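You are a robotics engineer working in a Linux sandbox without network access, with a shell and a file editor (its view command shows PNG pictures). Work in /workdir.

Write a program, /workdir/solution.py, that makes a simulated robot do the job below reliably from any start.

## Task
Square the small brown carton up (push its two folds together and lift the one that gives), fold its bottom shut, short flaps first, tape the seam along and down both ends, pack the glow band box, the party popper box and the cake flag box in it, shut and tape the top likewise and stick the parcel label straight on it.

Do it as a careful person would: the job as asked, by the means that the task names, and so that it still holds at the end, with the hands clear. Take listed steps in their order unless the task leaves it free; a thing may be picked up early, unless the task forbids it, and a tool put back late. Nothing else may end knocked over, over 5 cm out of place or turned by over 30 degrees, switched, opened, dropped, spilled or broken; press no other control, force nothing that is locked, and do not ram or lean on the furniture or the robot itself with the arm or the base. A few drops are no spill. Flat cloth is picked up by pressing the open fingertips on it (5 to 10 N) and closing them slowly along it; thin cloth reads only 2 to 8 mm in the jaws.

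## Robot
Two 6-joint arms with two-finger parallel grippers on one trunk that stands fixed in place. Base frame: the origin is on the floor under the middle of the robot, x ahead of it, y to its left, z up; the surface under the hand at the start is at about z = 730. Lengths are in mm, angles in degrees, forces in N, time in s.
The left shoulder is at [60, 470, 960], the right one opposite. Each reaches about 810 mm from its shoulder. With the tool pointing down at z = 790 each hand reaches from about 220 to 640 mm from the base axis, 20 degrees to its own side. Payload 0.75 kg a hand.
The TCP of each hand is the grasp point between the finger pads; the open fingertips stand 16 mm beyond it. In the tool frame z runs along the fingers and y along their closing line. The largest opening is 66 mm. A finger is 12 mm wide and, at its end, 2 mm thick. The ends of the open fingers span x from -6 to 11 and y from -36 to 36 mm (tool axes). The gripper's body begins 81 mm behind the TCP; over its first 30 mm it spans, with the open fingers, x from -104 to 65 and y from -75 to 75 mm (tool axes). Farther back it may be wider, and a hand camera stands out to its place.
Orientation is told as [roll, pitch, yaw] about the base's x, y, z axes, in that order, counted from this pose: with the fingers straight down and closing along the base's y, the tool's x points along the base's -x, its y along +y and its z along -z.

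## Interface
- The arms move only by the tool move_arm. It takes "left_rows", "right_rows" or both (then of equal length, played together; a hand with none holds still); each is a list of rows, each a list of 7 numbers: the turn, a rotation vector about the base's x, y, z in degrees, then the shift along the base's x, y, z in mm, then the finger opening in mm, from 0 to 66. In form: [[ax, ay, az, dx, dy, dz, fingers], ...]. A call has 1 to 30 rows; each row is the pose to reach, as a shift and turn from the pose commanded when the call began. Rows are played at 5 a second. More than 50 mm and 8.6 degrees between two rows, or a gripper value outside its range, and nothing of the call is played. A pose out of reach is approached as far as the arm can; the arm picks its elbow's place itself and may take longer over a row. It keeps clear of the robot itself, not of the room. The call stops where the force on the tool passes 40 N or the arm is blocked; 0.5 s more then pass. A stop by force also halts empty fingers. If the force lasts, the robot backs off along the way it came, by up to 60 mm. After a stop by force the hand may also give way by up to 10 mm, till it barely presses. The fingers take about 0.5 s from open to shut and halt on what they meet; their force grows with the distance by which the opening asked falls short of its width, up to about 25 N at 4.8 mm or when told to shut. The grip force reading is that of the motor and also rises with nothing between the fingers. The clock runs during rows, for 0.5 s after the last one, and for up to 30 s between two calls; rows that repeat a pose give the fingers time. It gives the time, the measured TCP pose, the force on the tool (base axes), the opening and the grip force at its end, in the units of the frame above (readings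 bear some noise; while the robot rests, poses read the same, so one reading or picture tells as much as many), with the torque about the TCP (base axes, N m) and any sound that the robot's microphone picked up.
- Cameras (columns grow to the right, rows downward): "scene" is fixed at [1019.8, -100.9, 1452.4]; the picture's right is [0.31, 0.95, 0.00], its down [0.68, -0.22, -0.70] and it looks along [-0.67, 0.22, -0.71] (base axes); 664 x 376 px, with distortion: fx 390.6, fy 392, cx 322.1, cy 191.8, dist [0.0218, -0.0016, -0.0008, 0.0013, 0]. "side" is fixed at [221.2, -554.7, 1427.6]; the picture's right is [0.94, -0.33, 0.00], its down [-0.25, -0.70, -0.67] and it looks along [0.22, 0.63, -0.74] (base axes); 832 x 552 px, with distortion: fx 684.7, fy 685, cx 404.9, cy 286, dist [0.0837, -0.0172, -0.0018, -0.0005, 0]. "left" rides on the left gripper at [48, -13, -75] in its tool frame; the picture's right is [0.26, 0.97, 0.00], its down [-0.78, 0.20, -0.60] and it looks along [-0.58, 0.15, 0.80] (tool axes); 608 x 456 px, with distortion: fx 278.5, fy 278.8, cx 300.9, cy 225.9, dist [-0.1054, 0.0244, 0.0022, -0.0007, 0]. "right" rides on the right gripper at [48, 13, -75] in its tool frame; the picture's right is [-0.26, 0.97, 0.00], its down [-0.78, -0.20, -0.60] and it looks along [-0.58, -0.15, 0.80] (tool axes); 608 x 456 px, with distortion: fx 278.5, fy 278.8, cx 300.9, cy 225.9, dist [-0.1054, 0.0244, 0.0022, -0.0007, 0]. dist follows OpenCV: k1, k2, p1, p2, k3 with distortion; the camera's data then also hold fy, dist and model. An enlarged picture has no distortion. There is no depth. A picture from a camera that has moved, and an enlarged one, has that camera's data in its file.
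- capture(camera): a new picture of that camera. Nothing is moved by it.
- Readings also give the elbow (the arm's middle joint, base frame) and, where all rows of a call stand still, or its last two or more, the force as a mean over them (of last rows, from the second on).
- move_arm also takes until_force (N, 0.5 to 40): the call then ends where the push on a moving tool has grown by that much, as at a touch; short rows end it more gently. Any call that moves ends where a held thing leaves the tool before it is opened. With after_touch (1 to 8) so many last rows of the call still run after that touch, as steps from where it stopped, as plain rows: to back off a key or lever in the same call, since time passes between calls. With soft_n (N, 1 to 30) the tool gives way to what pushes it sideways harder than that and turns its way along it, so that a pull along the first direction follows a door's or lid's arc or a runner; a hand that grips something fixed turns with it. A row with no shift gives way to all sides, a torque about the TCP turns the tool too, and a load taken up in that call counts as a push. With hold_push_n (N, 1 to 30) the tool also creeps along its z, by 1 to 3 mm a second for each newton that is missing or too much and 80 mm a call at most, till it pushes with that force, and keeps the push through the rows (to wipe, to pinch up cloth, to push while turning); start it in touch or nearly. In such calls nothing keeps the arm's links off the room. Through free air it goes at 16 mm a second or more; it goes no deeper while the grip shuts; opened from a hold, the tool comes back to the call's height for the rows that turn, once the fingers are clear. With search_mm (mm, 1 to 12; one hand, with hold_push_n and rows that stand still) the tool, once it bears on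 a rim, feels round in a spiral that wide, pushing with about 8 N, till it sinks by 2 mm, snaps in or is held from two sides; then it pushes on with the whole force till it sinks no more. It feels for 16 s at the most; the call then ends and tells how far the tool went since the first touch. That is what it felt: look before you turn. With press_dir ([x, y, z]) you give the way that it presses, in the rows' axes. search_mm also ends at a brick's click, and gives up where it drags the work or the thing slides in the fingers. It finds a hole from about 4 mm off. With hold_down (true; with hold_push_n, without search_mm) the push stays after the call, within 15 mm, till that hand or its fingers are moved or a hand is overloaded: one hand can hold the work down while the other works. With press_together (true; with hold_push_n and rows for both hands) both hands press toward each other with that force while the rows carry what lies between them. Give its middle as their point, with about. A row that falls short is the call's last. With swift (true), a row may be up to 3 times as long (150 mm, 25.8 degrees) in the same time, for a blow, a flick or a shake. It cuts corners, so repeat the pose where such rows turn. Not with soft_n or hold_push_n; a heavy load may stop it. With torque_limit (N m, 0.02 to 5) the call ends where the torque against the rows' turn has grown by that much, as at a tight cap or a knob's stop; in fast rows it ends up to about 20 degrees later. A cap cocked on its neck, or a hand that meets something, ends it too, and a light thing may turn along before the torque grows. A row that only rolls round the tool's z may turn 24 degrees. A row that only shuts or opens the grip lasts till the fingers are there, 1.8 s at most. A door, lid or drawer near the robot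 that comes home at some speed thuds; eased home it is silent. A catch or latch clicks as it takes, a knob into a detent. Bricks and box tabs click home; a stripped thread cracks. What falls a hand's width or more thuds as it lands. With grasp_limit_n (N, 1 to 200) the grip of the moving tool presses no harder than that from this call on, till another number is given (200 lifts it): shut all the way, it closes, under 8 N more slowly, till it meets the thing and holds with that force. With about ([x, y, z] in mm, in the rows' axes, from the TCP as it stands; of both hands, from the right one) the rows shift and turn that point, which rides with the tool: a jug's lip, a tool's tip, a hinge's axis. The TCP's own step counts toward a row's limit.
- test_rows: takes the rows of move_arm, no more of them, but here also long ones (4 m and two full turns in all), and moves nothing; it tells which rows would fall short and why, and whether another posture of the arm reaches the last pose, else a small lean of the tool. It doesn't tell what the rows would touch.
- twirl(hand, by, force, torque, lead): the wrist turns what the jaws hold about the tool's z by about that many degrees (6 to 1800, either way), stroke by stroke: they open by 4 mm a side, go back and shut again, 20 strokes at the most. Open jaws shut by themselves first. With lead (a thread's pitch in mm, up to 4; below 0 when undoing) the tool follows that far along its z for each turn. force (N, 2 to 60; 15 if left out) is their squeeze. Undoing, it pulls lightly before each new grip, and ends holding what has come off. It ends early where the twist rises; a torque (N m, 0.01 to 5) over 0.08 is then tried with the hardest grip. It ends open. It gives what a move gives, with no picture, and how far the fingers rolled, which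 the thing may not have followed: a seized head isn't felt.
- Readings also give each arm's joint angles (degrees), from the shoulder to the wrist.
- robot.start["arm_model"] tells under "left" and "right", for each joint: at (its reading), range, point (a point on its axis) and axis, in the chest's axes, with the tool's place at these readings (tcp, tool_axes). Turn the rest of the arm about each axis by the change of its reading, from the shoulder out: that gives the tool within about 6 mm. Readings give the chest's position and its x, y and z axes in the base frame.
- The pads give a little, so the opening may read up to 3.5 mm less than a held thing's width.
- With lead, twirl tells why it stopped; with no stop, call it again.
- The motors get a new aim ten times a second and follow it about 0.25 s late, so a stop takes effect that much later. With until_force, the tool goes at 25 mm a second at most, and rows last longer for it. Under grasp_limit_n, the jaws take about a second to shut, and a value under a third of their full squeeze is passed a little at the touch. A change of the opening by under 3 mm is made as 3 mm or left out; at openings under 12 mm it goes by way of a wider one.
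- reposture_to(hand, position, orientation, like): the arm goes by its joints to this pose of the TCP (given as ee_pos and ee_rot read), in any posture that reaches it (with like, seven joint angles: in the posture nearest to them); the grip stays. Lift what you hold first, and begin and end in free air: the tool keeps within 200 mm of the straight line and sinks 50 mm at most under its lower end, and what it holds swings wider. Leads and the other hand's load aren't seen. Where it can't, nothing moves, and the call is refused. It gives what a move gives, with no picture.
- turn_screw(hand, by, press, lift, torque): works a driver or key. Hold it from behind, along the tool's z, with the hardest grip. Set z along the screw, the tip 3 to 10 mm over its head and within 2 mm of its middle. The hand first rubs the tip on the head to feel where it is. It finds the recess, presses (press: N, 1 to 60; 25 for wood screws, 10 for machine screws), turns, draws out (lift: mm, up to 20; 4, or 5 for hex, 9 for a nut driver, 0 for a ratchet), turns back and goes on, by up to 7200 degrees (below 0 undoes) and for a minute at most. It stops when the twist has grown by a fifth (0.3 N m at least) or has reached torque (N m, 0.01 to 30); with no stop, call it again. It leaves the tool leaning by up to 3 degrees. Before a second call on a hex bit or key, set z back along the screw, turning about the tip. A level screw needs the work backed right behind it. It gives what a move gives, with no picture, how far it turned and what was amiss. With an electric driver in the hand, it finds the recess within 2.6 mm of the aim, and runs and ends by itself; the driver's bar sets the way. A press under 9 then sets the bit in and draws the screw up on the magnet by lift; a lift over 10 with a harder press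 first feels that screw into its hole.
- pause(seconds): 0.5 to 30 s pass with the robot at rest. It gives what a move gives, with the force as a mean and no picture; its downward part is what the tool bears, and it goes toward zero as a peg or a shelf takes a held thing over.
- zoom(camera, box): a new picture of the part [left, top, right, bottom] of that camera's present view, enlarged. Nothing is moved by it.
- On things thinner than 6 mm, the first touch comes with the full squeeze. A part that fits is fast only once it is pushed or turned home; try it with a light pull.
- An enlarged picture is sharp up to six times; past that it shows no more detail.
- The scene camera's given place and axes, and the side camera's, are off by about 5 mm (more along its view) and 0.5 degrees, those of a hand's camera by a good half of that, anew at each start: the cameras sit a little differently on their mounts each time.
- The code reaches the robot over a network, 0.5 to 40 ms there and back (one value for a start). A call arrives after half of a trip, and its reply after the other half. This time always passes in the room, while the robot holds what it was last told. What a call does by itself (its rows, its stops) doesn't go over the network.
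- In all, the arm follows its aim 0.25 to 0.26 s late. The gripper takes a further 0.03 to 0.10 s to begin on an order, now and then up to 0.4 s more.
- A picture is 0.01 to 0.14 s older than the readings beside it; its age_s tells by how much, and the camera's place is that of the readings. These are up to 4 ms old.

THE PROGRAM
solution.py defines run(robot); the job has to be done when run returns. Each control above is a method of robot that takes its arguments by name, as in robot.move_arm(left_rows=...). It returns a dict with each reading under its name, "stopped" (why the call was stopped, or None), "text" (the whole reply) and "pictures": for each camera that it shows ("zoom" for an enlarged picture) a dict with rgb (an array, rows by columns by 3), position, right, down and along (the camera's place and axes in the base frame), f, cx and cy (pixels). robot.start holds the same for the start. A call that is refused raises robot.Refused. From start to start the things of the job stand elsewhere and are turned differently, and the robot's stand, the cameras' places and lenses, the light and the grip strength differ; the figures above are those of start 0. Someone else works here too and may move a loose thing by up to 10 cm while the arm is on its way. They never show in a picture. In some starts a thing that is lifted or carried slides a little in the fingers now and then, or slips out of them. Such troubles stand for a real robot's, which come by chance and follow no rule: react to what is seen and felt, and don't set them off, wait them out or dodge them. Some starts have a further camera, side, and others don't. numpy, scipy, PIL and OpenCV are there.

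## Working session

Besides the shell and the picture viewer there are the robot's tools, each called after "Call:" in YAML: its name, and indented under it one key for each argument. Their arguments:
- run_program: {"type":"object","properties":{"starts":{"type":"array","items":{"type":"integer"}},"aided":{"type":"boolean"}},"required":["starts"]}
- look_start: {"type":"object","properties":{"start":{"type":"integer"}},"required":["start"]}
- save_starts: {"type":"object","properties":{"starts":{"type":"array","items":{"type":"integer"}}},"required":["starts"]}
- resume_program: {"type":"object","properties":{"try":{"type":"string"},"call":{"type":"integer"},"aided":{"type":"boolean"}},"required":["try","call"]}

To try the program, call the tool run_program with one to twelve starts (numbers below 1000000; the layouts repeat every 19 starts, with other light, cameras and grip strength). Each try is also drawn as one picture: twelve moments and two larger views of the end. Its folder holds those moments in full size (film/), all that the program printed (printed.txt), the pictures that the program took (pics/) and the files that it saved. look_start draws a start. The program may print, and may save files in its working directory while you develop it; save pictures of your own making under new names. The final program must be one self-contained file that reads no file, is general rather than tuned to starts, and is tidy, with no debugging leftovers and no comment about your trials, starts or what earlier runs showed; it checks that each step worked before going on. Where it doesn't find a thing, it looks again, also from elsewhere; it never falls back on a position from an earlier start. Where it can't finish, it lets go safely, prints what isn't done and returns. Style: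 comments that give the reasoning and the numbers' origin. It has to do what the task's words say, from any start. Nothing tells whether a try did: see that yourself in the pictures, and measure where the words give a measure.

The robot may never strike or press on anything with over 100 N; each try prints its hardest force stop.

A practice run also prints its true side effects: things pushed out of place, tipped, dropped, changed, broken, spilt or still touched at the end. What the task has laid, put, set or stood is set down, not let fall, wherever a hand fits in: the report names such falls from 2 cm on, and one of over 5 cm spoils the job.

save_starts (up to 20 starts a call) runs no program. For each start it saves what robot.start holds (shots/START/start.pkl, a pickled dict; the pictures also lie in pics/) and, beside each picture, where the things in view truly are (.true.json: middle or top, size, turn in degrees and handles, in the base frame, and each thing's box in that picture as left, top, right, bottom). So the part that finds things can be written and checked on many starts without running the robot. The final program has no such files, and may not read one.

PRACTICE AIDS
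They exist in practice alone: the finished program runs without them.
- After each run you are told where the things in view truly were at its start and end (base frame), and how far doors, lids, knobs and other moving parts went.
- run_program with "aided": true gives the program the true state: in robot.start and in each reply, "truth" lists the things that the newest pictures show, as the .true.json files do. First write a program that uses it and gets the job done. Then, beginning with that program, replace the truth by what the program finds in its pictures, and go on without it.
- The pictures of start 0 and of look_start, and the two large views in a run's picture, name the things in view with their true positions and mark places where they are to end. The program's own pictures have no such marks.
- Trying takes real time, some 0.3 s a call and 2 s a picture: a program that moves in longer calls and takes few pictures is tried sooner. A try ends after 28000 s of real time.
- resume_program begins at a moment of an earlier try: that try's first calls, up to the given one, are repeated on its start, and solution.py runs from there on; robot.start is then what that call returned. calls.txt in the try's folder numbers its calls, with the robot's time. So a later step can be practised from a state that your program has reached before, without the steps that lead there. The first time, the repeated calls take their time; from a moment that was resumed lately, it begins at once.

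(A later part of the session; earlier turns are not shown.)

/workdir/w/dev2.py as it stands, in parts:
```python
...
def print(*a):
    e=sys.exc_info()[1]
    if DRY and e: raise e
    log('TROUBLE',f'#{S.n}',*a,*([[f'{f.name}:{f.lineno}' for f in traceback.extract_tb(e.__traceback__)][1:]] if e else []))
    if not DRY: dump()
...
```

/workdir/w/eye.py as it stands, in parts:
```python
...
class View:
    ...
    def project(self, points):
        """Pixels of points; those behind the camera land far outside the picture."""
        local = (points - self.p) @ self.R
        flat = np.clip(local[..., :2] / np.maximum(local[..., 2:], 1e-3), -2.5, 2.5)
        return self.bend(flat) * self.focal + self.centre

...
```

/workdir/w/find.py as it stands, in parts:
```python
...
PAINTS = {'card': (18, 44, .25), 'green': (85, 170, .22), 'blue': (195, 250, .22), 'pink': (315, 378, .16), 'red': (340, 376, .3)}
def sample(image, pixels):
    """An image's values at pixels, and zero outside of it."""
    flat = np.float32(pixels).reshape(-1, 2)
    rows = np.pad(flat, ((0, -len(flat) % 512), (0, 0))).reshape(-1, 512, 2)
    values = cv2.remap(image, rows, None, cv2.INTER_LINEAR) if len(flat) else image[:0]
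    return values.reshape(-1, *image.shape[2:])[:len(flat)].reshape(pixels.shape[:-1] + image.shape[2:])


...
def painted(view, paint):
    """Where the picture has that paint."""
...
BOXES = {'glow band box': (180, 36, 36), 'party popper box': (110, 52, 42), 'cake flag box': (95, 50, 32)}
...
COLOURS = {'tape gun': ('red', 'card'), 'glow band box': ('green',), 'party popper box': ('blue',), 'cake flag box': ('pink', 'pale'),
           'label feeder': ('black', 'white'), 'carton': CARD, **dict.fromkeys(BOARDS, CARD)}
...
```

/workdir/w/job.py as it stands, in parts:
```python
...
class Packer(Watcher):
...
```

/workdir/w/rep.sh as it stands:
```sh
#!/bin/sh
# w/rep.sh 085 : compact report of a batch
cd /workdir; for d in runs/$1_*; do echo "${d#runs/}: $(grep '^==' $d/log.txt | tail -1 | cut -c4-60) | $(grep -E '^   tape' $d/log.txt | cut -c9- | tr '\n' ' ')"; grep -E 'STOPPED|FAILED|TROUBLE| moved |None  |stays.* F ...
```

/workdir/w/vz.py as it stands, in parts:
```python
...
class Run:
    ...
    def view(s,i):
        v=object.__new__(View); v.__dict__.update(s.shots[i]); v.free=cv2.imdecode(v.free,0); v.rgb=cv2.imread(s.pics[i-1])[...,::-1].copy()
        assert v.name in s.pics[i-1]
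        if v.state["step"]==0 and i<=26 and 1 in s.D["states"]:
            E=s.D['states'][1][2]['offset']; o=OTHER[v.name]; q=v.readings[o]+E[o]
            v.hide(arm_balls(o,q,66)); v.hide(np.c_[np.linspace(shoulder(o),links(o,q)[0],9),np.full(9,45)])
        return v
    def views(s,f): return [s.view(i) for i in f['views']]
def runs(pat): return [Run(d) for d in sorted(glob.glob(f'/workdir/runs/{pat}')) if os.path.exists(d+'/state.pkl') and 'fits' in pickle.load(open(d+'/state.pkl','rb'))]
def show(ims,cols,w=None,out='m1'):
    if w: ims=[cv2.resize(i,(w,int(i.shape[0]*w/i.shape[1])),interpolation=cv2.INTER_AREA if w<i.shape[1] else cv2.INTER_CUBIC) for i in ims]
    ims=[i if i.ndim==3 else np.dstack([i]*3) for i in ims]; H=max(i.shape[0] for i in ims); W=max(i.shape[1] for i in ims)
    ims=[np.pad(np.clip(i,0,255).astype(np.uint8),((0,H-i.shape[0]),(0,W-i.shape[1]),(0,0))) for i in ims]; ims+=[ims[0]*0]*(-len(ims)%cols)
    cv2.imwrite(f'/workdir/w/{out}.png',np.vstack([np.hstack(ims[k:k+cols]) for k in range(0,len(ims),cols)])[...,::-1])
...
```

Call:
run_program:
  starts: [28,29,27,26,25,20]
  aided: true

```text
start 28: the program ran to its end; ended at 825 s after 447 calls; force stops 4, the hardest at 44 N; side effects: none; picture: runs/091_start28/film.png
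truly, at the start (base frame, mm): small brown carton middle [394.0, 90.0, 732.0], turned -87.0 degrees; glow band box middle [338.0, -221.0, 757.0], turned 3.0 degrees; small brown carton inside top [349.0, 88.0, 808.0], turned -87.0 degrees; party popper box middle [470.0, 355.0, 760.0], turned 80.0 degrees; cake flag box middle [554.0, 340.0, 755.0], turned 80.0 degrees; parcel label middle [357.0, 375.0, 814.0], turned 80.0 degrees; small brown carton back wall middle [400.0, -59.0, 741.0], turned to 178.0 degrees (shut 90.0, open 0.0); small brown carton back bottom flap middle [312.0, -63.0, 741.0], turned to 0.0 degrees (shut 90.0, open 0.0); small brown carton front bottom flap middle [305.0, 86.0, 732.0], turned to 0.0 degrees (shut 90.0, open 0.0); small brown carton back top flap middle [489.0, -55.0, 741.0], turned to 0.0 degrees (shut 90.0, open 0.0); small brown carton left bottom flap middle [307.0, 122.0, 738.0], turned to 0.0 degrees (shut 90.0, open 0.0); small brown carton left wall middle [392.0, 126.0, 738.0], turned to 2.0 degrees (shut 90.0, open 0.0); label feeder middle [331.0, 379.0, 776.0], turned 80.0 degrees; small brown carton front top flap middle [482.0, 94.0, 732.0], turned to 0.0 degrees (shut 90.0, open 0.0); small brown carton left top flap middle [477.0, 129.0, 738.0], turned to 0.0 degrees (shut 90.0, open 0.0); order board middle [430.0, 362.0, 734.0], turned 80.0 degrees
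truly, at the end (base frame, mm): small brown carton middle [287.0, 4.0, 782.0], turned 84.0 degrees; glow band box middle [401.0, -5.0, 755.0], turned 80.0 degrees; small brown carton inside top [363.0, -4.0, 738.0], turned 84.0 degrees; party popper box middle [420.0, 364.0, 760.0], turned 79.0 degrees; cake flag box middle [553.0, 340.0, 755.0], turned 80.0 degrees; parcel label middle [353.0, 375.0, 814.0], turned 80.0 degrees; label feeder middle [328.0, 379.0, 776.0], turned 80.0 degrees; order board middle [430.0, 362.0, 734.0], turned 80.0 degrees; small brown carton right top flap middle [376.0, 111.0, 867.0], turned to -1.2 degrees (shut 90.0, open 0.0); small brown carton right wall middle [376.0, 110.0, 782.0], turned to 87.5 degrees (shut 90.0, open 0.0); small brown carton left top flap middle [351.0, -113.0, 867.0], turned to -1.3 degrees (shut 90.0, open 0.0); small brown carton back top flap middle [445.0, -7.0, 871.0], turned to -7.4 degrees (shut 90.0, open 0.0); small brown carton right bottom flap middle [373.0, 72.0, 736.0], turned to 89.9 degrees (shut 90.0, open 0.0); yellow birthday t-shirt middle [350.0, 619.0, 758.0], its own corners (two of the hem, then the upper outer ends) [[287.0, 637.0, 732.0], [316.0, 550.0, 732.0], [346.0, 523.0, 731.0], [306.0, 701.0, 731.0]], the middle of its top edge [450.0, 598.0, 732.0], 20% lying open; small brown carton front top flap middle [282.0, 5.0, 871.0], turned to -6.9 degrees (shut 90.0, open 0.0); red tape gun middle [406.0, -336.0, 768.0], turned 4.0 degrees
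truly, parts that move: small brown carton back wall turns from 90 (shut) to 0 (open) degrees: 178 at the start, 46.4 to 178 on the way, 92.5 at the end; small brown carton back bottom flap turns from 90 (shut) to 0 (open) degrees: 0 at the start, -0.2 to 90.3 on the way, 90.1 at the end; small brown carton front bottom flap turns from 90 (shut) to 0 (open) degrees: 0 at the start, -0.2 to 90.3 on the way, 90.2 at the end; small brown carton back top flap turns from 90 (shut) to 0 (open) degrees: 0 at the start, -21.5 to 9.7 on the way, -7.4 at the end; small brown carton left bottom flap turns from 90 (shut) to 0 (open) degrees: 0 at the start, 0 to 122.7 on the way, 89.9 at the end; small brown carton left wall turns from 90 (shut) to 0 (open) degrees: 2 at the start, 2 to 133.6 on the way, 87.5 at the end; small brown carton front top flap turns from 90 (shut) to 0 (open) degrees: 0 at the start, -21 to 1.8 on the way, -6.9 at the end; small brown carton left top flap turns from 90 (shut) to 0 (open) degrees: 0 at the start, -1.4 to 0 on the way, -1.3 at the end

start 29: the program ran to its end; ended at 1251 s after 657 calls; force stops 2, the hardest at 42 N; side effects: none; picture: runs/091_start29/film.png
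truly, at the start (base frame, mm): small brown carton middle [347.0, 59.0, 732.0], turned -102.0 degrees; glow band box middle [312.0, -261.0, 757.0], turned -11.0 degrees; small brown carton inside top [303.0, 68.0, 808.0], turned -102.0 degrees; party popper box middle [320.0, 323.0, 760.0], turned -86.0 degrees; cake flag box middle [236.0, 317.0, 755.0], turned -86.0 degrees; parcel label middle [435.0, 331.0, 814.0], turned -86.0 degrees; small brown carton back wall middle [317.0, -88.0, 741.0], turned to 178.0 degrees (shut 90.0, open 0.0); small brown carton back top flap middle [404.0, -106.0, 741.0], turned to 0.0 degrees (shut 90.0, open 0.0); small brown carton left wall middle [354.0, 94.0, 738.0], turned to 2.0 degrees (shut 90.0, open 0.0); small brown carton front top flap middle [434.0, 41.0, 732.0], turned to 0.0 degrees (shut 90.0, open 0.0); small brown carton left top flap middle [437.0, 77.0, 738.0], turned to 0.0 degrees (shut 90.0, open 0.0); small brown carton back bottom flap middle [230.0, -70.0, 741.0], turned to 0.0 degrees (shut 90.0, open 0.0); small brown carton front bottom flap middle [260.0, 77.0, 732.0], turned to 0.0 degrees (shut 90.0, open 0.0); small brown carton left bottom flap middle [271.0, 111.0, 738.0], turned to 0.0 degrees (shut 90.0, open 0.0); label feeder middle [461.0, 332.0, 776.0], turned -86.0 degrees; order board middle [360.0, 326.0, 734.0], turned -86.0 degrees
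truly, at the end (base frame, mm): small brown carton middle [425.0, -2.0, 782.0], turned -97.0 degrees; glow band box middle [303.0, 12.0, 755.0], turned -97.0 degrees; small brown carton inside top [349.0, 8.0, 738.0], turned -97.0 degrees; party popper box middle [365.0, -47.0, 758.0], turned 84.0 degrees; cake flag box middle [371.0, 65.0, 753.0], turned 87.0 degrees; parcel label middle [378.0, 0.0, 835.0], turned 174.0 degrees; small brown carton left top flap middle [359.0, 78.0, 829.0], turned to 90.0 degrees (shut 90.0, open 0.0); small brown carton right top flap middle [338.0, -68.0, 829.0], turned to 90.0 degrees (shut 90.0, open 0.0); small brown carton back top flap middle [310.0, 6.0, 833.0], turned to 90.3 degrees (shut 90.0, open 0.0); small brown carton front top flap middle [387.0, 3.0, 833.0], turned to 90.3 degrees (shut 90.0, open 0.0); small brown carton left wall middle [362.0, 116.0, 782.0], turned to 87.6 degrees (shut 90.0, open 0.0); small brown carton right wall middle [335.0, -106.0, 782.0], turned to 87.6 degrees (shut 90.0, open 0.0); small brown carton back wall middle [272.0, 11.0, 782.0], turned to 92.4 degrees (shut 90.0, open 0.0); small brown carton left bottom flap middle [359.0, 78.0, 735.0], turned to 89.7 degrees (shut 90.0, open 0.0); small brown carton back bottom flap middle [310.0, 6.0, 732.0], turned to 90.0 degrees (shut 90.0, open 0.0); small brown carton front bottom flap middle [387.0, 3.0, 732.0], turned to 90.0 degrees (shut 90.0, open 0.0)
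truly, parts that move: small brown carton back wall turns from 90 (shut) to 0 (open) degrees: 178 at the start, 45 to 178 on the way, 92.4 at the end; small brown carton back top flap turns from 90 (shut) to 0 (open) degrees: 0 at the start, -25 to 90.3 on the way, 90.3 at the end; small brown carton left wall turns from 90 (shut) to 0 (open) degrees: 2 at the start, 2 to 135 on the way, 87.6 at the end; small brown carton front top flap turns from 90 (shut) to 0 (open) degrees: 0 at the start, -23.8 to 90.3 on the way, 90.3 at the end; small brown carton left top flap turns from 90 (shut) to 0 (open) degrees: 0 at the start, -0.9 to 117.4 on the way, 90 at the end; small brown carton back bottom flap turns from 90 (shut) to 0 (open) degrees: 0 at the start, 0 to 90.3 on the way, 90 at the end; small brown carton front bottom flap turns from 90 (shut) to 0 (open) degrees: 0 at the start, 0 to 90.3 on the way, 90 at the end; small brown carton left bottom flap turns from 90 (shut) to 0 (open) degrees: 0 at the start, 0 to 127.6 on the way, 89.7 at the end

start 27: the program ran to its end; ended at 1209 s after 658 calls; force stops 0; side effects: none; picture: runs/091_start27/film.png
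truly, at the start (base frame, mm): small brown carton middle [380.0, 105.0, 732.0], turned -90.0 degrees; glow band box middle [516.0, -326.0, 757.0], turned -103.0 degrees; small brown carton inside top [335.0, 105.0, 808.0], turned -90.0 degrees; party popper box middle [360.0, 335.0, 760.0], turned -90.0 degrees; cake flag box middle [275.0, 335.0, 755.0], turned -90.0 degrees; parcel label middle [475.0, 335.0, 814.0], turned -90.0 degrees; small brown carton back bottom flap middle [291.0, -45.0, 741.0], turned to 0.0 degrees (shut 90.0, open 0.0); label feeder middle [501.0, 335.0, 776.0], turned -90.0 degrees; small brown carton back wall middle [380.0, -45.0, 741.0], turned to 178.0 degrees (shut 90.0, open 0.0); small brown carton front bottom flap middle [291.0, 105.0, 732.0], turned to 0.0 degrees (shut 90.0, open 0.0); order board middle [400.0, 335.0, 734.0], turned -90.0 degrees; small brown carton left bottom flap middle [295.0, 140.0, 738.0], turned to 0.0 degrees (shut 90.0, open 0.0); small brown carton left wall middle [380.0, 140.0, 738.0], turned to 2.0 degrees (shut 90.0, open 0.0); small brown carton back top flap middle [469.0, -45.0, 741.0], turned to 0.0 degrees (shut 90.0, open 0.0); small brown carton right top flap middle [465.0, -80.0, 734.0], turned to -0.0 degrees (shut 90.0, open 0.0); small brown carton front top flap middle [469.0, 105.0, 732.0], turned to 0.0 degrees (shut 90.0, open 0.0)
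truly, at the end (base frame, mm): small brown carton middle [428.0, -1.0, 782.0], turned -96.0 degrees; glow band box middle [305.0, 12.0, 755.0], turned 91.0 degrees; small brown carton inside top [352.0, 7.0, 738.0], turned -96.0 degrees; party popper box middle [370.0, -50.0, 758.0], turned 84.0 degrees; cake flag box middle [379.0, 64.0, 753.0], turned 84.0 degrees; parcel label middle [383.0, 0.0, 835.0], turned 175.0 degrees; small brown carton right top flap middle [343.0, -68.0, 829.0], turned to 90.0 degrees (shut 90.0, open 0.0); small brown carton left top flap middle [360.0, 79.0, 829.0], turned to 90.0 degrees (shut 90.0, open 0.0); small brown carton back top flap middle [313.0, 7.0, 833.0], turned to 90.3 degrees (shut 90.0, open 0.0); small brown carton front top flap middle [390.0, 3.0, 833.0], turned to 90.3 degrees (shut 90.0, open 0.0); small brown carton right wall middle [340.0, -106.0, 782.0], turned to 88.4 degrees (shut 90.0, open 0.0); small brown carton left wall middle [363.0, 117.0, 782.0], turned to 88.4 degrees (shut 90.0, open 0.0); small brown carton back wall middle [275.0, 11.0, 782.0], turned to 91.6 degrees (shut 90.0, open 0.0); small brown carton left bottom flap middle [360.0, 79.0, 735.0], turned to 89.7 degrees (shut 90.0, open 0.0); small brown carton back bottom flap middle [313.0, 7.0, 732.0], turned to 90.0 degrees (shut 90.0, open 0.0); small brown carton front bottom flap middle [390.0, 3.0, 732.0], turned to 90.0 degrees (shut 90.0, open 0.0)
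truly, parts that move: small brown carton back bottom flap turns from 90 (shut) to 0 (open) degrees: 0 at the start, 0 to 90.3 on the way, 90 at the end; small brown carton back wall turns from 90 (shut) to 0 (open) degrees: 178 at the start, 45 to 178 on the way, 91.6 at the end; small brown carton front bottom flap turns from 90 (shut) to 0 (open) degrees: 0 at the start, 0 to 90.3 on the way, 90 at the end; small brown carton left bottom flap turns from 90 (shut) to 0 (open) degrees: 0 at the start, 0 to 128.3 on the way, 89.7 at the end; small brown carton left wall turns from 90 (shut) to 0 (open) degrees: 2 at the start, 2 to 135 on the way, 88.4 at the end; small brown carton back top flap turns from 90 (shut) to 0 (open) degrees: 0 at the start, -23.3 to 90.3 on the way, 90.3 at the end; small brown carton right top flap turns from 90 (shut) to 0 (open) degrees: -0 at the start, -0.1 to 119.6 on the way, 90 at the end; small brown carton front top flap turns from 90 (shut) to 0 (open) degrees: 0 at the start, -23.7 to 90.3 on the way, 90.3 at the end

start 26: the program ran to its end; ended at 1229 s after 633 calls; force stops 0; side effects: none; picture: runs/091_start26/film.png
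truly, at the start (base frame, mm): small brown carton middle [380.0, 105.0, 732.0], turned -90.0 degrees; glow band box middle [350.0, -225.0, 757.0], turned 0.0 degrees; small brown carton inside top [335.0, 105.0, 808.0], turned -90.0 degrees; party popper box middle [360.0, 335.0, 760.0], turned -90.0 degrees; cake flag box middle [275.0, 335.0, 755.0], turned -90.0 degrees; parcel label middle [475.0, 335.0, 814.0], turned -90.0 degrees; order board middle [400.0, 335.0, 734.0], turned -90.0 degrees; label feeder middle [501.0, 335.0, 776.0], turned -90.0 degrees; small brown carton back bottom flap middle [291.0, -45.0, 741.0], turned to 0.0 degrees (shut 90.0, open 0.0); small brown carton back wall middle [380.0, -45.0, 741.0], turned to 178.0 degrees (shut 90.0, open 0.0); small brown carton right bottom flap middle [295.0, -80.0, 734.0], turned to -0.0 degrees (shut 90.0, open 0.0); small brown carton left wall middle [380.0, 140.0, 738.0], turned to 2.0 degrees (shut 90.0, open 0.0); small brown carton left bottom flap middle [295.0, 140.0, 738.0], turned to 0.0 degrees (shut 90.0, open 0.0); small brown carton front bottom flap middle [291.0, 105.0, 732.0], turned to 0.0 degrees (shut 90.0, open 0.0); yellow birthday t-shirt middle [350.0, 619.0, 758.0], its own corners (two of the hem, then the upper outer ends) [[287.0, 637.0, 732.0], [316.0, 550.0, 732.0], [346.0, 523.0, 731.0], [306.0, 701.0, 731.0]], the middle of its top edge [450.0, 598.0, 732.0], 20% lying open; small brown carton left top flap middle [465.0, 140.0, 738.0], turned to 0.0 degrees (shut 90.0, open 0.0)
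truly, at the end (base frame, mm): small brown carton middle [433.0, -7.0, 782.0], turned -98.0 degrees; glow band box middle [312.0, 8.0, 755.0], turned -97.0 degrees; small brown carton inside top [357.0, 3.0, 738.0], turned -98.0 degrees; party popper box middle [375.0, -54.0, 758.0], turned 84.0 degrees; cake flag box middle [384.0, 55.0, 753.0], turned 84.0 degrees; parcel label middle [387.0, -2.0, 835.0], turned 173.0 degrees; small brown carton right top flap middle [345.0, -73.0, 829.0], turned to 89.9 degrees (shut 90.0, open 0.0); small brown carton left top flap middle [368.0, 73.0, 829.0], turned to 89.9 degrees (shut 90.0, open 0.0); small brown carton back top flap middle [318.0, 2.0, 833.0], turned to 90.2 degrees (shut 90.0, open 0.0); small brown carton front top flap middle [395.0, -2.0, 833.0], turned to 90.2 degrees (shut 90.0, open 0.0); small brown carton right wall middle [341.0, -110.0, 782.0], turned to 87.5 degrees (shut 90.0, open 0.0); small brown carton left wall middle [372.0, 111.0, 782.0], turned to 87.5 degrees (shut 90.0, open 0.0); small brown carton back wall middle [280.0, 8.0, 782.0], turned to 92.5 degrees (shut 90.0, open 0.0); small brown carton right bottom flap middle [345.0, -73.0, 735.0], turned to 89.7 degrees (shut 90.0, open 0.0); small brown carton left bottom flap middle [368.0, 73.0, 735.0], turned to 89.7 degrees (shut 90.0, open 0.0); red tape gun middle [410.0, -344.0, 768.0], turned 0.0 degrees
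truly, parts that move: small brown carton back bottom flap turns from 90 (shut) to 0 (open) degrees: 0 at the start, 0 to 90.3 on the way, 90 at the end; small brown carton back wall turns from 90 (shut) to 0 (open) degrees: 178 at the start, 45 to 178 on the way, 92.5 at the end; small brown carton right bottom flap turns from 90 (shut) to 0 (open) degrees: -0 at the start, -0 to 122.2 on the way, 89.7 at the end; small brown carton left wall turns from 90 (shut) to 0 (open) degrees: 2 at the start, 2 to 135 on the way, 87.5 at the end; small brown carton left bottom flap turns from 90 (shut) to 0 (open) degrees: 0 at the start, 0 to 127.5 on the way, 89.7 at the end; small brown carton front bottom flap turns from 90 (shut) to 0 (open) degrees: 0 at the start, 0 to 90.3 on the way, 90 at the end; small brown carton left top flap turns from 90 (shut) to 0 (open) degrees: 0 at the start, -1.8 to 113.4 on the way, 89.9 at the end; small brown carton front top flap turns from 90 (shut) to 0 (open) degrees: 0 at the start, -21.8 to 90.3 on the way, 90.2 at the end

start 25: the program ran to its end; ended at 1353 s after 709 calls; force stops 0; side effects: none; picture: runs/091_start25/film.png
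truly, at the start (base frame, mm): small brown carton middle [344.0, 94.0, 732.0], turned -84.0 degrees; glow band box middle [448.0, -300.0, 757.0], turned -82.0 degrees; small brown carton inside top [300.0, 89.0, 808.0], turned -84.0 degrees; party popper box middle [474.0, 324.0, 760.0], turned 90.0 degrees; cake flag box middle [559.0, 325.0, 755.0], turned 90.0 degrees; parcel label middle [359.0, 324.0, 814.0], turned 90.0 degrees; label feeder middle [333.0, 324.0, 776.0], turned 90.0 degrees; small brown carton back wall middle [361.0, -55.0, 741.0], turned to 178.0 degrees (shut 90.0, open 0.0); small brown carton back bottom flap middle [273.0, -65.0, 741.0], turned to 0.0 degrees (shut 90.0, open 0.0); small brown carton back top flap middle [449.0, -45.0, 741.0], turned to 0.0 degrees (shut 90.0, open 0.0); small brown carton right top flap middle [449.0, -80.0, 734.0], turned to -0.0 degrees (shut 90.0, open 0.0); order board middle [434.0, 324.0, 734.0], turned 90.0 degrees; small brown carton left wall middle [340.0, 129.0, 738.0], turned to 2.0 degrees (shut 90.0, open 0.0); small brown carton left top flap middle [425.0, 139.0, 738.0], turned to 0.0 degrees (shut 90.0, open 0.0); small brown carton front bottom flap middle [256.0, 84.0, 732.0], turned to 0.0 degrees (shut 90.0, open 0.0); small brown carton front top flap middle [432.0, 104.0, 732.0], turned to 0.0 degrees (shut 90.0, open 0.0)
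truly, at the end (base frame, mm): small brown carton middle [441.0, -53.0, 782.0], turned -122.0 degrees; glow band box middle [336.0, 14.0, 755.0], turned 58.0 degrees; small brown carton inside top [376.0, -12.0, 738.0], turned -122.0 degrees; party popper box middle [366.0, -73.0, 758.0], turned -120.0 degrees; cake flag box middle [424.0, 25.0, 753.0], turned -122.0 degrees; parcel label middle [350.0, 2.0, 835.0], turned 149.0 degrees; small brown carton right top flap middle [334.0, -76.0, 829.0], turned to 89.9 degrees (shut 90.0, open 0.0); small brown carton left top flap middle [415.0, 47.0, 829.0], turned to 89.9 degrees (shut 90.0, open 0.0); small brown carton back top flap middle [340.0, 3.0, 833.0], turned to 90.3 degrees (shut 90.0, open 0.0); small brown carton front top flap middle [409.0, -32.0, 833.0], turned to 90.2 degrees (shut 90.0, open 0.0); small brown carton right wall middle [315.0, -109.0, 782.0], turned to 87.5 degrees (shut 90.0, open 0.0); small brown carton back wall middle [308.0, 23.0, 782.0], turned to 92.5 degrees (shut 90.0, open 0.0); small brown carton left wall middle [434.0, 80.0, 782.0], turned to 87.5 degrees (shut 90.0, open 0.0); label feeder middle [333.0, 324.0, 776.0], turned 90.0 degrees; small brown carton left bottom flap middle [415.0, 47.0, 735.0], turned to 89.7 degrees (shut 90.0, open 0.0); small brown carton back bottom flap middle [340.0, 3.0, 732.0], turned to 90.0 degrees (shut 90.0, open 0.0)
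truly, parts that move: small brown carton back wall turns from 90 (shut) to 0 (open) degrees: 178 at the start, 45 to 178 on the way, 92.5 at the end; small brown carton back bottom flap turns from 90 (shut) to 0 (open) degrees: 0 at the start, 0 to 90.3 on the way, 90 at the end; small brown carton back top flap turns from 90 (shut) to 0 (open) degrees: 0 at the start, -23.6 to 90.3 on the way, 90.3 at the end; small brown carton right top flap turns from 90 (shut) to 0 (open) degrees: -0 at the start, -1.3 to 124.6 on the way, 89.9 at the end; small brown carton left wall turns from 90 (shut) to 0 (open) degrees: 2 at the start, 2 to 135 on the way, 87.5 at the end; small brown carton left top flap turns from 90 (shut) to 0 (open) degrees: 0 at the start, -1.1 to 121.2 on the way, 89.9 at the end; small brown carton front bottom flap turns from 90 (shut) to 0 (open) degrees: 0 at the start, 0 to 90.3 on the way, 90 at the end; small brown carton front top flap turns from 90 (shut) to 0 (open) degrees: 0 at the start, -24.2 to 90.3 on the way, 90.2 at the end

start 20: the program ran to its end; ended at 1263 s after 666 calls; force stops 0; side effects: none; picture: runs/091_start20/film.png
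truly, at the start (base frame, mm): small brown carton middle [430.0, 105.0, 732.0], turned -90.0 degrees; glow band box middle [433.0, -273.0, 757.0], turned -9.0 degrees; small brown carton inside top [385.0, 105.0, 808.0], turned -90.0 degrees; party popper box middle [421.0, 354.0, 760.0], turned -88.0 degrees; cake flag box middle [336.0, 351.0, 755.0], turned -88.0 degrees; parcel label middle [536.0, 359.0, 814.0], turned -88.0 degrees; small brown carton back bottom flap middle [341.0, -45.0, 741.0], turned to 0.0 degrees (shut 90.0, open 0.0); small brown carton back wall middle [430.0, -45.0, 741.0], turned to 178.0 degrees (shut 90.0, open 0.0); order board middle [461.0, 356.0, 734.0], turned -88.0 degrees; label feeder middle [562.0, 359.0, 776.0], turned -88.0 degrees; small brown carton front bottom flap middle [341.0, 105.0, 732.0], turned to 0.0 degrees (shut 90.0, open 0.0); small brown carton left bottom flap middle [345.0, 140.0, 738.0], turned to 0.0 degrees (shut 90.0, open 0.0); yellow birthday t-shirt middle [400.0, 619.0, 758.0], its own corners (two of the hem, then the upper outer ends) [[337.0, 637.0, 732.0], [366.0, 550.0, 732.0], [396.0, 523.0, 731.0], [356.0, 701.0, 731.0]], the middle of its top edge [500.0, 598.0, 732.0], 20% lying open; small brown carton left wall middle [430.0, 140.0, 738.0], turned to 2.0 degrees (shut 90.0, open 0.0); small brown carton back top flap middle [519.0, -45.0, 741.0], turned to 0.0 degrees (shut 90.0, open 0.0); small brown carton front top flap middle [519.0, 105.0, 732.0], turned to 0.0 degrees (shut 90.0, open 0.0)
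truly, at the end (base frame, mm): small brown carton middle [433.0, 0.0, 782.0], turned -96.0 degrees; glow band box middle [307.0, 8.0, 755.0], turned -93.0 degrees; small brown carton inside top [356.0, 8.0, 738.0], turned -96.0 degrees; party popper box middle [375.0, -49.0, 758.0], turned 84.0 degrees; cake flag box middle [383.0, 63.0, 753.0], turned 84.0 degrees; parcel label middle [387.0, 0.0, 835.0], turned 174.0 degrees; small brown carton right top flap middle [346.0, -68.0, 829.0], turned to 90.0 degrees (shut 90.0, open 0.0); small brown carton left top flap middle [366.0, 78.0, 829.0], turned to 90.0 degrees (shut 90.0, open 0.0); small brown carton back top flap middle [317.0, 6.0, 833.0], turned to 90.3 degrees (shut 90.0, open 0.0); small brown carton front top flap middle [395.0, 4.0, 833.0], turned to 90.3 degrees (shut 90.0, open 0.0); small brown carton right wall middle [344.0, -106.0, 782.0], turned to 87.4 degrees (shut 90.0, open 0.0); small brown carton left wall middle [368.0, 116.0, 782.0], turned to 87.4 degrees (shut 90.0, open 0.0); small brown carton back wall middle [279.0, 10.0, 782.0], turned to 92.6 degrees (shut 90.0, open 0.0); small brown carton left bottom flap middle [366.0, 78.0, 735.0], turned to 89.7 degrees (shut 90.0, open 0.0); small brown carton back bottom flap middle [317.0, 6.0, 732.0], turned to 90.0 degrees (shut 90.0, open 0.0); small brown carton front bottom flap middle [395.0, 4.0, 732.0], turned to 90.0 degrees (shut 90.0, open 0.0)
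truly, parts that move: small brown carton back bottom flap turns from 90 (shut) to 0 (open) degrees: 0 at the start, 0 to 90.3 on the way, 90 at the end; small brown carton back wall turns from 90 (shut) to 0 (open) degrees: 178 at the start, 45 to 178 on the way, 92.6 at the end; small brown carton front bottom flap turns from 90 (shut) to 0 (open) degrees: 0 at the start, 0 to 90.3 on the way, 90 at the end; small brown carton left bottom flap turns from 90 (shut) to 0 (open) degrees: 0 at the start, 0 to 129.5 on the way, 89.7 at the end; small brown carton left wall turns from 90 (shut) to 0 (open) degrees: 2 at the start, 2 to 135 on the way, 87.4 at the end; small brown carton back top flap turns from 90 (shut) to 0 (open) degrees: 0 at the start, -24.6 to 90.3 on the way, 90.3 at the end; small brown carton front top flap turns from 90 (shut) to 0 (open) degrees: 0 at the start, -25.2 to 90.3 on the way, 90.3 at the end; small brown carton left top flap turns from 90 (shut) to 0 (open) degrees: 0 at the start, -0.1 to 121 on the way, 90 at the end
```

```bash
cd /workdir; w/rep.sh 091 230 14; grep -h "^== 1[0-9]" runs/091_start2[05]/log.txt | tail -2
```

```text
091_start20: done at call 666, 1618s | ......######### ############### #.....######### ############### 
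    #235 STOPPED stopped in row 10 (right hand): the held thing left the tool; the commanded pose is now th
    TROUBLE #408 Trouble with packing the cake flag box: the cake flag box is not in the carton ['<lambda>:1470', 'pack:1994']
    #419 cake flag box v111 None  | true [336,-57,753] yaw -98.0 
    #422 cake flag box v112 None  | true [336,-57,753] yaw -98.0 
    #425 cake flag box v113 None  | true [336,-57,753] yaw -98.0 
    TROUBLE #441 Trouble with packing the cake flag box: the cake flag box is not where it was ['<lambda>:1470', 'pack:1950', 'see:1319']
091_start25: done at call 709, 1764s | ......######### ############... ############### #.....######### ############### 
    #85 stays carton False true off 10 r0.35
    TROUBLE #310 Trouble with taping the rest of the bottom: the tape has not stuck all the way ['tape_half:1853']
091_start26: done at call 633, 1593s | ......######### ############### #.....######### ############### 
    #384   moved cake flag box [275.0, 335.0, 755.0] [334.0, 350.0, 755.0] -91.0
    #385   moved cake flag box [334.0, 350.0, 755.0] [361.0, 358.0, 755.0] -91.0
    #388 stays cake flag box False true off 96 r0.04
091_start27: done at call 658, 1533s | ......######### ############### #.....######### ############### 
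    #306 stays carton False true off 4 r0.41
    #368 STOPPED stopped in row 5 (right hand): the held thing left the tool; the commanded pose is now the
091_start28: 11 packing the party popper box at call 379, 912s 334 MB | ......######### ############### 
    #95 stays carton False true off 2 r0.29
    #383   moved party popper box [470.0, 355.0, 760.0] [440.0, 361.0, 760.0] 80.0
    #387 stays party popper box False true off 36 r0.14
    #395   moved parcel label [361.0, 374.0, 815.0] [387.0, 369.0, 818.0] 80.0
    #396   moved parcel label [387.0, 369.0, 818.0] [355.0, 375.0, 814.0] 80.0
    #396   moved label feeder [349.0, 376.0, 793.0] [330.0, 379.0, 776.0] 80.0
    #406 STOPPED stopped in row 3 (left hand): the force on the tool passed its limit at 40 N (the readings
    TROUBLE #406 Trouble with packing the party popper box: stopped in row 3 (left hand): the force on the tool passed its limit at 40 N (the readings are from after the stop); the commanded pose is now the measured one ['<lambda>:147
    #420 STOPPED stopped in row 3 (left hand): the force on the tool passed its limit at 41 N (the readings
    TROUBLE #420 Trouble with packing the party popper box: stopped in row 3 (left hand): the force on the tool passed its limit at 41 N (the readings are from after the stop); the commanded pose is now the measured one ['<lambda>:147
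    #433 STOPPED stopped in row 1 (left hand): the force on the tool passed its limit at 43 N (the readings
    TROUBLE #433 Trouble with packing the party popper box: stopped in row 1 (left hand): the force on the tool passed its limit at 43 N (the readings are from after the stop); the commanded pose is now the measured one ['<lambda>:147
    #445 STOPPED stopped in row 1 (left hand): the force on the tool passed its limit at 44 N (the readings
    TROUBLE #445 Trouble with packing the party popper box: stopped in row 1 (left hand): the force on the tool passed its limit at 44 N (the readings are from after the stop); the commanded pose is now the measured one ['<lambda>:147
091_start29: done at call 657, 1624s | ......######### ############### #.....######### ############### 
    #64 STOPPED stopped in row 2 (left hand): the force on the tool passed its limit at 42 N (the readings
    TROUBLE #64 Trouble with squaring the carton: stopped in row 2 (left hand): the force on the tool passed its limit at 42 N (the readings are from after the stop); the commanded pose is now the measured one ['square:1547', 'push_op
    #80 STOPPED stopped in row 7 (left hand): the force on the tool passed its limit at 40 N (the readings
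    TROUBLE #80 Trouble with squaring the carton: stopped in row 7 (left hand): the force on the tool passed its limit at 40 N (the readings are from after the stop); the commanded pose is now the measured one ['square:1547', 'push_op
== 18 taking the label at call 666, 1667s 328 MB
== 19 sticking it on at call 690, 1711s 328 MB
```

```bash
cd /workdir; awk '{k=substr($1,2)+0; if(k>=380 && k<=421) print}' runs/091_start28/trace.txt | grep -v -E "watch|settle" | cut -c1-110; grep -E "popper" runs/091_start28/log.txt | grep -v TROUBLE | cut -c1-130 | head; grep TROUBLE runs/091_start29/log.txt | sed 's/.*one //'; awk '{k=substr($1,2)+0; if(k>=56 && k<=84) print}' runs/091_start29/trace.txt | grep -v -E "watch|travel" | cut -c1-170; sed -n '/^== 1 /,/^== 2 /p' runs/091_start29/log.txt | grep carton\ v | cut -c1-130;  sed -n '/^== 12 /,/^== 13 /p' runs/091_start20/log.txt | cut -c1-130
```

```text
#380 travel:566 l p=[497,405,966] e=[1.7,0.6,1.3] F=[0,0,3] w=65.8 
#383 travel:566 l p=[469,321,833] e=[1.6,1,3.1] F=[2,-0,5] w=65.8 
#384 pack:1956 l p=[470,320,813] e=[1.7,0.3,2.8] F=[2,-0,4] w=65.8 
#388 pack:1959 l p=[465,321,850] e=[-3.3,1.3,-0.2] F=[0,0,-6] w=65.8 
#389 travel:566 l p=[495,403,965] e=[-1.4,-0.4,0] F=[-0,-0,-5] w=65.8 
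#392 travel:566 l p=[439,327,831] e=[0.8,0.6,0.7] F=[1,0,4] w=65.8 
#393 pack:1956 l p=[443,326,828] e=[5.1,-0.1,17.6] F=[-6,4,28] w=66.0 
#395 pack:1961 l p=[462,323,816] e=[24.4,-3.6,36.1] F=[3,3,34] w=63.2 
#396 pack:1962 l p=[449,324,794] e=[10.7,-2.3,14.2] F=[2,1,26] w=0.0 
#397 pack:1963 l p=[449,324,794] e=[10.8,-2.4,14.3] F=[0,0,23] w=0.0 
#398 pack:1976 l p=[456,322,797] e=[17.9,-4.5,17.1] F=[16,-4,20] w=63.2 
#399 pack:1977 l p=[437,327,837] e=[-0.7,0.4,-2.9] F=[1,-1,-6] w=65.5 
#400 travel:566 l p=[466,409,965] e=[-0.6,-0.4,-0.2] F=[0,-1,-6] w=65.5 
#403 travel:566 l p=[418,329,832] e=[1.5,-1,1.6] F=[2,0,4] w=65.5 
#404 pack:1956 l p=[423,328,828] e=[6.4,-1.6,18.2] F=[-2,3,38] w=66.0 
#406 pack:1961 l p=[425,327,829] e=[0,0,0] F=[-7,1,16] w=66.0 
#407 let_go:1495 l p=[428,333,963] e=[5.1,0.7,4.2] F=[0,-1,-6] w=65.5 
#408 travel:566 l p=[281,213,1035] e=[6.7,-2.1,6.2] F=[6,-6,3] w=65.5 r p=[476,-213,1035] e=[2.7,-1.5,6.9] F=[
#414 travel:566 l p=[445,413,967] e=[-1.4,0.5,1.6] F=[-9,1,-2] w=65.5 
#417 travel:566 l p=[419,331,833] e=[2.1,1.6,2.7] F=[1,-0,4] w=65.5 
#418 pack:1956 l p=[422,330,828] e=[5.3,0.8,18.4] F=[-1,4,36] w=66.0 
#420 pack:1961 l p=[424,330,830] e=[0,0,0] F=[-4,0,6] w=66.0 
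#421 let_go:1495 r p=[482,-225,1135] e=[-1,-0.9,10.3] F=[-17,-5,-10] w=66.0 
== 11 packing the party popper box at call 379, 912s 334 MB
#382 party popper box v103 [472.9,347.1,760] yaw 79.5 r0.76 | true [470,355,760] yaw 80.0 
#383   moved party popper box [470.0, 355.0, 760.0] [440.0, 361.0, 760.0] 80.0
#387 stays party popper box False true off 36 r0.14
#391 party popper box v105 [443.1,353.7,760] yaw 79.1 r0.76 | true [440,361,760] yaw 80.0 
#402 party popper box v107 [422.3,357,760] yaw 78.6 r0.62 | true [419,364,760] yaw 79.0 
#416 party popper box v111 [422.3,357,760] yaw 78.4 r0.56 | true [419,364,760] yaw 79.0 
#431 party popper box v115 [422,357,760] yaw 78.4 r0.57 | true [419,364,760] yaw 79.0 
#443 party popper box v118 [422,357.3,760] yaw 78.2 r0.56 | true [419,364,760] yaw 79.0 
['square:1547', 'push_open:1575', 'pinch_folds:1558', 'move:315', 'play:2151', 'play:299']
['square:1547', 'push_open:1575', 'pinch_folds:1554', 'move:315', 'play:2151', 'play:299']
#63 pinch_folds:1554 l p=[326,203,749] e=[2.7,0.5,5.4] F=[-14,20,31] w=51.5 r p=[407,-193,749] e=[1,1.2,5.1] F=[-8,-9,16] w=51.1 
#64 pinch_folds:1558 l p=[325,203,750] e=[0,0,0] F=[-2,3,10] w=50.8 r p=[406,-193,749] e=[0,0,0] F=[1,0,4] w=50.8 
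#65 let_go:1495 r p=[416,-214,883] e=[5,0.9,8.2] F=[-0,0,-8] w=62.9 
#66 let_go:1495 l p=[325,222,881] e=[3.9,-1.9,5.4] F=[-0,-0,-6] w=62.3 
#80 pinch_folds:1554 l p=[327,204,749] e=[0,0,0] F=[-3,2,9] w=50.8 r p=[407,-193,749] e=[0,0,0] F=[-3,-1,4] w=49.9 
#81 let_go:1495 r p=[418,-214,882] e=[7,1.8,7.3] F=[-0,1,-6] w=62.0 
#82 let_go:1495 l p=[327,222,881] e=[4.3,-2.2,5.6] F=[0,0,-6] w=62.3 
#49 carton v28 [334.2,-16.8] az 78.0 sh 2 [0,0,0,0] r0.58 | true [331.4,-14.3] az 78.0 sh 2 [0,0,0,0] 
#59 carton v32 [364.4,4.4] az 101.7 sh 2 [0,0,0,0] r0.50 | true [362.9,5] az 103.0 sh 2 [0,0,0,0] 
#72 carton v36 [364.5,4.6] az 101.7 sh 2 [0,0,0,0] r0.50 | true [362.9,5] az 103.0 sh 2 [0,0,0,0] 
#76 carton v38 [365.3,4.6] az 101.7 sh 2 [0,0,0,0] r0.49 | true [362.9,5] az 103.0 sh 2 [0,0,0,0] 
#88 carton v42 [364.7,3.4] az 102.0 sh 2 [0,0,0,0] r0.53 | true [362.9,5] az 103.0 sh 2 [0,0,0,0] 
#92 carton v44 [365.5,4.1] az 102.0 sh 2 [0,0,0,0] r0.52 | true [362.9,5] az 103.0 sh 2 [0,0,0,0] 
#114 carton v48 [374.6,-29.9] az 101.1 sh 86 [0,0,0,0] r0.50 | true [371.9,-27.9] az 101.0 sh 86 [0,0,0,0] 
== 12 packing the cake flag box at call 385, 898s 329 MB
#388 cake flag box v101 [331.7,349.2,755] yaw 92.2 r0.70 | true [336,351,755] yaw -88.0 
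#408 carton v106 [359.4,-3.2] az 81.8 sh 90 [0,-10,0,-10] r0.38 | true [364.4,1.6] az 82.0 sh 92 [-0,-9,-0,-9] 2s
   inside False
TROUBLE #408 Trouble with packing the cake flag box: the cake flag box is not in the carton ['<lambda>:1470', 'pack:1994']
#412 carton v108 [358.6,-1.5] az 81.8 sh 90 [0,-10,0,-10] r0.43 | true [364.4,1.6] az 82.0 sh 92 [-0,-9,-0,-9] 
#416 carton v110 [359.3,-3.5] az 81.8 sh 90 [-2,-10,0,-10] r0.38 | true [364.4,1.6] az 82.0 sh 92 [-0,-9,-0,-9] 2s
   inside False
#419 cake flag box v111 None  | true [336,-57,753] yaw -98.0 
#422 cake flag box v112 None  | true [336,-57,753] yaw -98.0 
#425 cake flag box v113 None  | true [336,-57,753] yaw -98.0 
TROUBLE #441 Trouble with packing the cake flag box: the cake flag box is not where it was ['<lambda>:1470', 'pack:1950', 'see:131
#447 carton v123 [359,-1.8] az 81.9 sh 90 [0,-10,0,-10] r0.45 | true [364.4,1.6] az 82.0 sh 92 [-0,-9,-0,-9] 
#451 carton v125 [359.6,-2.5] az 81.9 sh 90 [0,-10,0,-10] r0.37 | true [364.4,1.6] az 82.0 sh 92 [-0,-9,-0,-9] 2s
   inside True
== 13 folding the short top flaps at call 451, 993s 329 MB
```

```bash
cd /workdir; python3 - <<'E'
exec(open('w/vz.py').read())
r=Run('091_start28')
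idx=[i for i,s in r.shots.items() if s['state']['step']==11 and s['name']=='left']; print([(i,r.shots[i]['call']) for i in idx])
ims=[r.view(i).rgb for i in idx[1:4]]
r=Run('091_start20')
idx=[i for i,s in r.shots.items() if s['state']['step']==12]; print([(i,r.shots[i]['call'],r.shots[i]['name']) for i in idx])
ims+=[r.view(i).rgb for i in idx if 405<r.shots[i]['call']<=408]+[r.view(idx[-1]).rgb]
show(ims,3,420)
E
```

```text
[(103, 382), (104, 387), (105, 391), (106, 394), (107, 402), (108, 405), (109, 412), (111, 416), (112, 419), (113, 427), (115, 431), (116, 439), (118, 443)]
[(101, 388, 'left'), (102, 393, 'left'), (103, 399, 'left'), (104, 400, 'right'), (105, 407, 'left'), (106, 408, 'right'), (107, 411, 'left'), (108, 412, 'right'), (109, 415, 'left'), (110, 416, 'right'), (111, 419, 'left'), (112, 422, 'left'), (113, 425, 'left'), (114, 428, 'left'), (115, 429, 'right'), (116, 432, 'left'), (117, 433, 'right'), (118, 436, 'left'), (119, 437, 'right'), (120, 440, 'left'), (121, 441, 'right'), (122, 446, 'left'), (123, 447, 'right'), (124, 450, 'left'), (125, 451, 'right')]
```

View /workdir/w/m1.png

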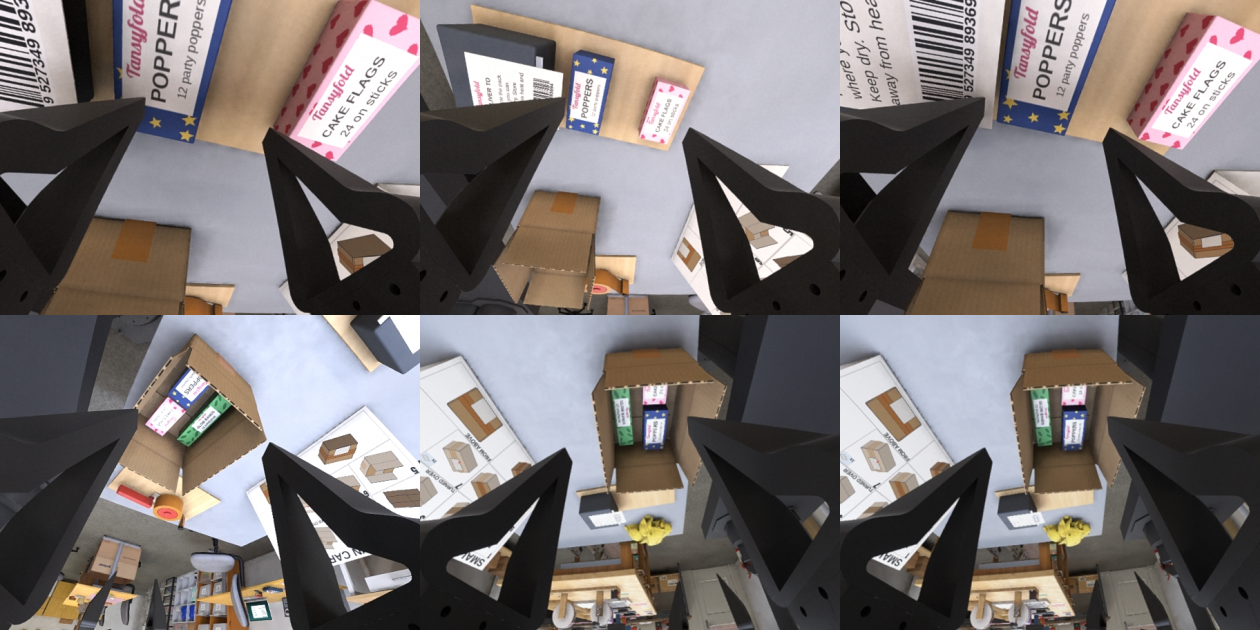

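```bash
cd /workdir; for d in runs/089_* runs/091_*; do echo "$(basename $d | cut -c1-11) $(grep -m1 pinch_folds $d/trace.txt | sed 's/ w=[0-9.]*//g; s/p=[^ ]* //g; s/.*pinch_folds:[0-9]*//')  tries $(grep -c 'pinch_folds' $d/trace.txt)"; done; cat > w/t33.py <<'E'
exec(open('w/vz.py').read())
PAINTS['rose']=(295,378,.07)
for r in runs('091_*')+runs('089_start2[2-4]')+runs('089_start3*'):
    out=[]
    for step,name in zip((10,11,12),BOXES):
        f=[f for f in r.fits if f['kind']=='fit_carton' and f['step']==step]
        if not f: continue
        f=f[0] if r.name=='091_start20' else f[-1]; vs=r.views(f); c=f['guess']
        mouth=np.array([c.c+a*c.u+b*c.v+50*Z for a in range(-104,105,4) for b in range(-70,71,4)])
        share=lambda p:max(sample(painted(v,p),v.project(mouth)).mean() for v in vs)/2.55
        h,al,ac=Packer.PACKING['cake flag box'][:3]
        top=np.array([c.c+(al+a)*c.u+(ac+b)*c.v-13*Z for a in range(-30,31,4) for b in range(-15,16,4)])
        bright=max(sample(painted(v,'odd')&~painted(v,'card'),v.project(top)).mean() for v in vs)/2.55
        out.append(f"{name[:4]} own {share(COLOURS[name][0]):4.1f} pink {share('pink'):4.1f} rose {share('rose'):4.1f} spot {bright:3.0f}")
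    print(r.name,' | '.join(out))
E
python3 w/t33.py
```

```text
089_start22  l e=[1.9,-1.7,4.9] F=[-12,11,21] r e=[0.5,1.9,5.2] F=[-15,-9,13]   tries 6
089_start23  l e=[2.2,0.4,3.9] F=[-9,12,16] r e=[1.2,1.2,4.4] F=[-12,-8,15]   tries 6
089_start24  l e=[2.1,0.6,4.4] F=[-11,7,14] r e=[1.3,0.9,2.5] F=[-8,-6,10]   tries 4
089_start26  l e=[1.8,1.1,2.6] F=[-10,9,16] r e=[0.7,1.6,3.2] F=[-8,-8,12]   tries 4
089_start27  l e=[1.9,0.6,5.2] F=[-11,14,24] r e=[0.9,4.9,4.4] F=[-6,-1,8]   tries 6
089_start28  l e=[2.5,-0.1,3.1] F=[-5,3,8] r e=[0.5,0.5,2.5] F=[-7,-9,12]   tries 4
089_start30  l e=[2.1,-0.8,5] F=[-10,9,18] r e=[1.5,1.1,5.4] F=[-8,-9,14]   tries 6
089_start31  l e=[2.6,-0.8,3.8] F=[-5,6,8] r e=[0.5,0.8,3.7] F=[-9,-8,11]   tries 4
089_start32  l e=[1.3,0.1,6.3] F=[-12,9,19] r e=[1,1.6,3.9] F=[-8,-9,13]   tries 8
089_start33  l e=[3,1.3,2.6] F=[-8,9,15] r e=[-0.7,0.8,2.3] F=[-6,-6,8]   tries 4
091_start20  l e=[1.3,0.4,4.3] F=[-11,8,16] r e=[-0.8,1.5,4.8] F=[-8,-9,13]   tries 4
091_start25  l e=[3,0.8,5] F=[-9,5,13] r e=[0.9,1.6,4] F=[-10,-14,20]   tries 4
091_start26  l e=[2.1,0.4,2.7] F=[-8,6,11] r e=[0.5,0.8,3.4] F=[-8,-7,10]   tries 4
091_start27  l e=[2.3,0.3,5.1] F=[-12,15,26] r e=[1.2,4.2,4.3] F=[-6,-2,7]   tries 4
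091_start28  l e=[1.7,1.3,2.7] F=[-11,6,9] r e=[0.7,1,1.6] F=[-6,-6,9]   tries 4
091_start29  l e=[2.7,0.5,5.4] F=[-14,20,31] r e=[1,1.2,5.1] F=[-8,-9,16]   tries 9
091_start20 glow own 11.4 pink  0.2 rose  0.3 spot   0 | part own  7.2 pink  0.7 rose  2.0 spot   0 | cake own  2.8 pink  2.8 rose  5.4 spot  33
091_start25 glow own 12.0 pink  0.1 rose  0.6 spot   0 | part own  7.4 pink  0.8 rose  1.9 spot   0 | cake own  4.0 pink  4.0 rose  6.9 spot  83
091_start26 glow own 12.1 pink  0.0 rose  0.5 spot   0 | part own  7.1 pink  0.8 rose  2.0 spot   0 | cake own  4.5 pink  4.5 rose  7.6 spot  84
091_start27 glow own 11.0 pink  0.2 rose  0.4 spot   0 | part own  6.3 pink  0.7 rose  2.5 spot   0 | cake own  6.0 pink  6.0 rose  8.1 spot  82
091_start28 glow own 11.0 pink  0.1 rose  0.4 spot   0 | part own  0.0 pink  0.1 rose  0.2 spot   0
091_start29 glow own 11.1 pink  0.1 rose  0.4 spot   0 | part own  6.7 pink  0.7 rose  2.3 spot   0 | cake own  4.4 pink  4.4 rose  7.6 spot  93
089_start22 glow own 11.5 pink  0.1 rose  0.4 spot   0 | part own  6.3 pink  0.5 rose  2.3 spot   0 | cake own  5.0 pink  5.0 rose  8.4 spot  84
089_start23 glow own 10.7 pink  0.1 rose  0.4 spot   0 | part own  6.5 pink  0.6 rose  2.3 spot   0 | cake own  6.1 pink  6.1 rose  8.6 spot  82
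089_start24 glow own 12.3 pink  0.1 rose  0.4 spot   0 | part own  6.2 pink  0.7 rose  2.5 spot   0 | cake own  4.7 pink  4.7 rose  6.9 spot  52
089_start30 glow own 10.7 pink  0.0 rose  0.3 spot   0 | part own  7.0 pink  0.7 rose  2.1 spot   0 | cake own  5.6 pink  5.6 rose  9.4 spot  94
089_start31 glow own 11.4 pink  0.1 rose  0.4 spot   0 | part own  7.1 pink  0.7 rose  2.8 spot   0 | cake own  5.0 pink  5.0 rose  7.8 spot  89
089_start32 glow own 11.5 pink  0.1 rose  0.4 spot   0 | part own  6.8 pink  0.2 rose  1.9 spot   0 | cake own  4.9 pink  4.9 rose  7.5 spot  86
089_start33 glow own 10.9 pink  0.2 rose  0.3 spot   0 | part own  6.9 pink  0.8 rose  1.8 spot   0 | cake own  5.1 pink  5.1 rose  7.7 spot  91
```

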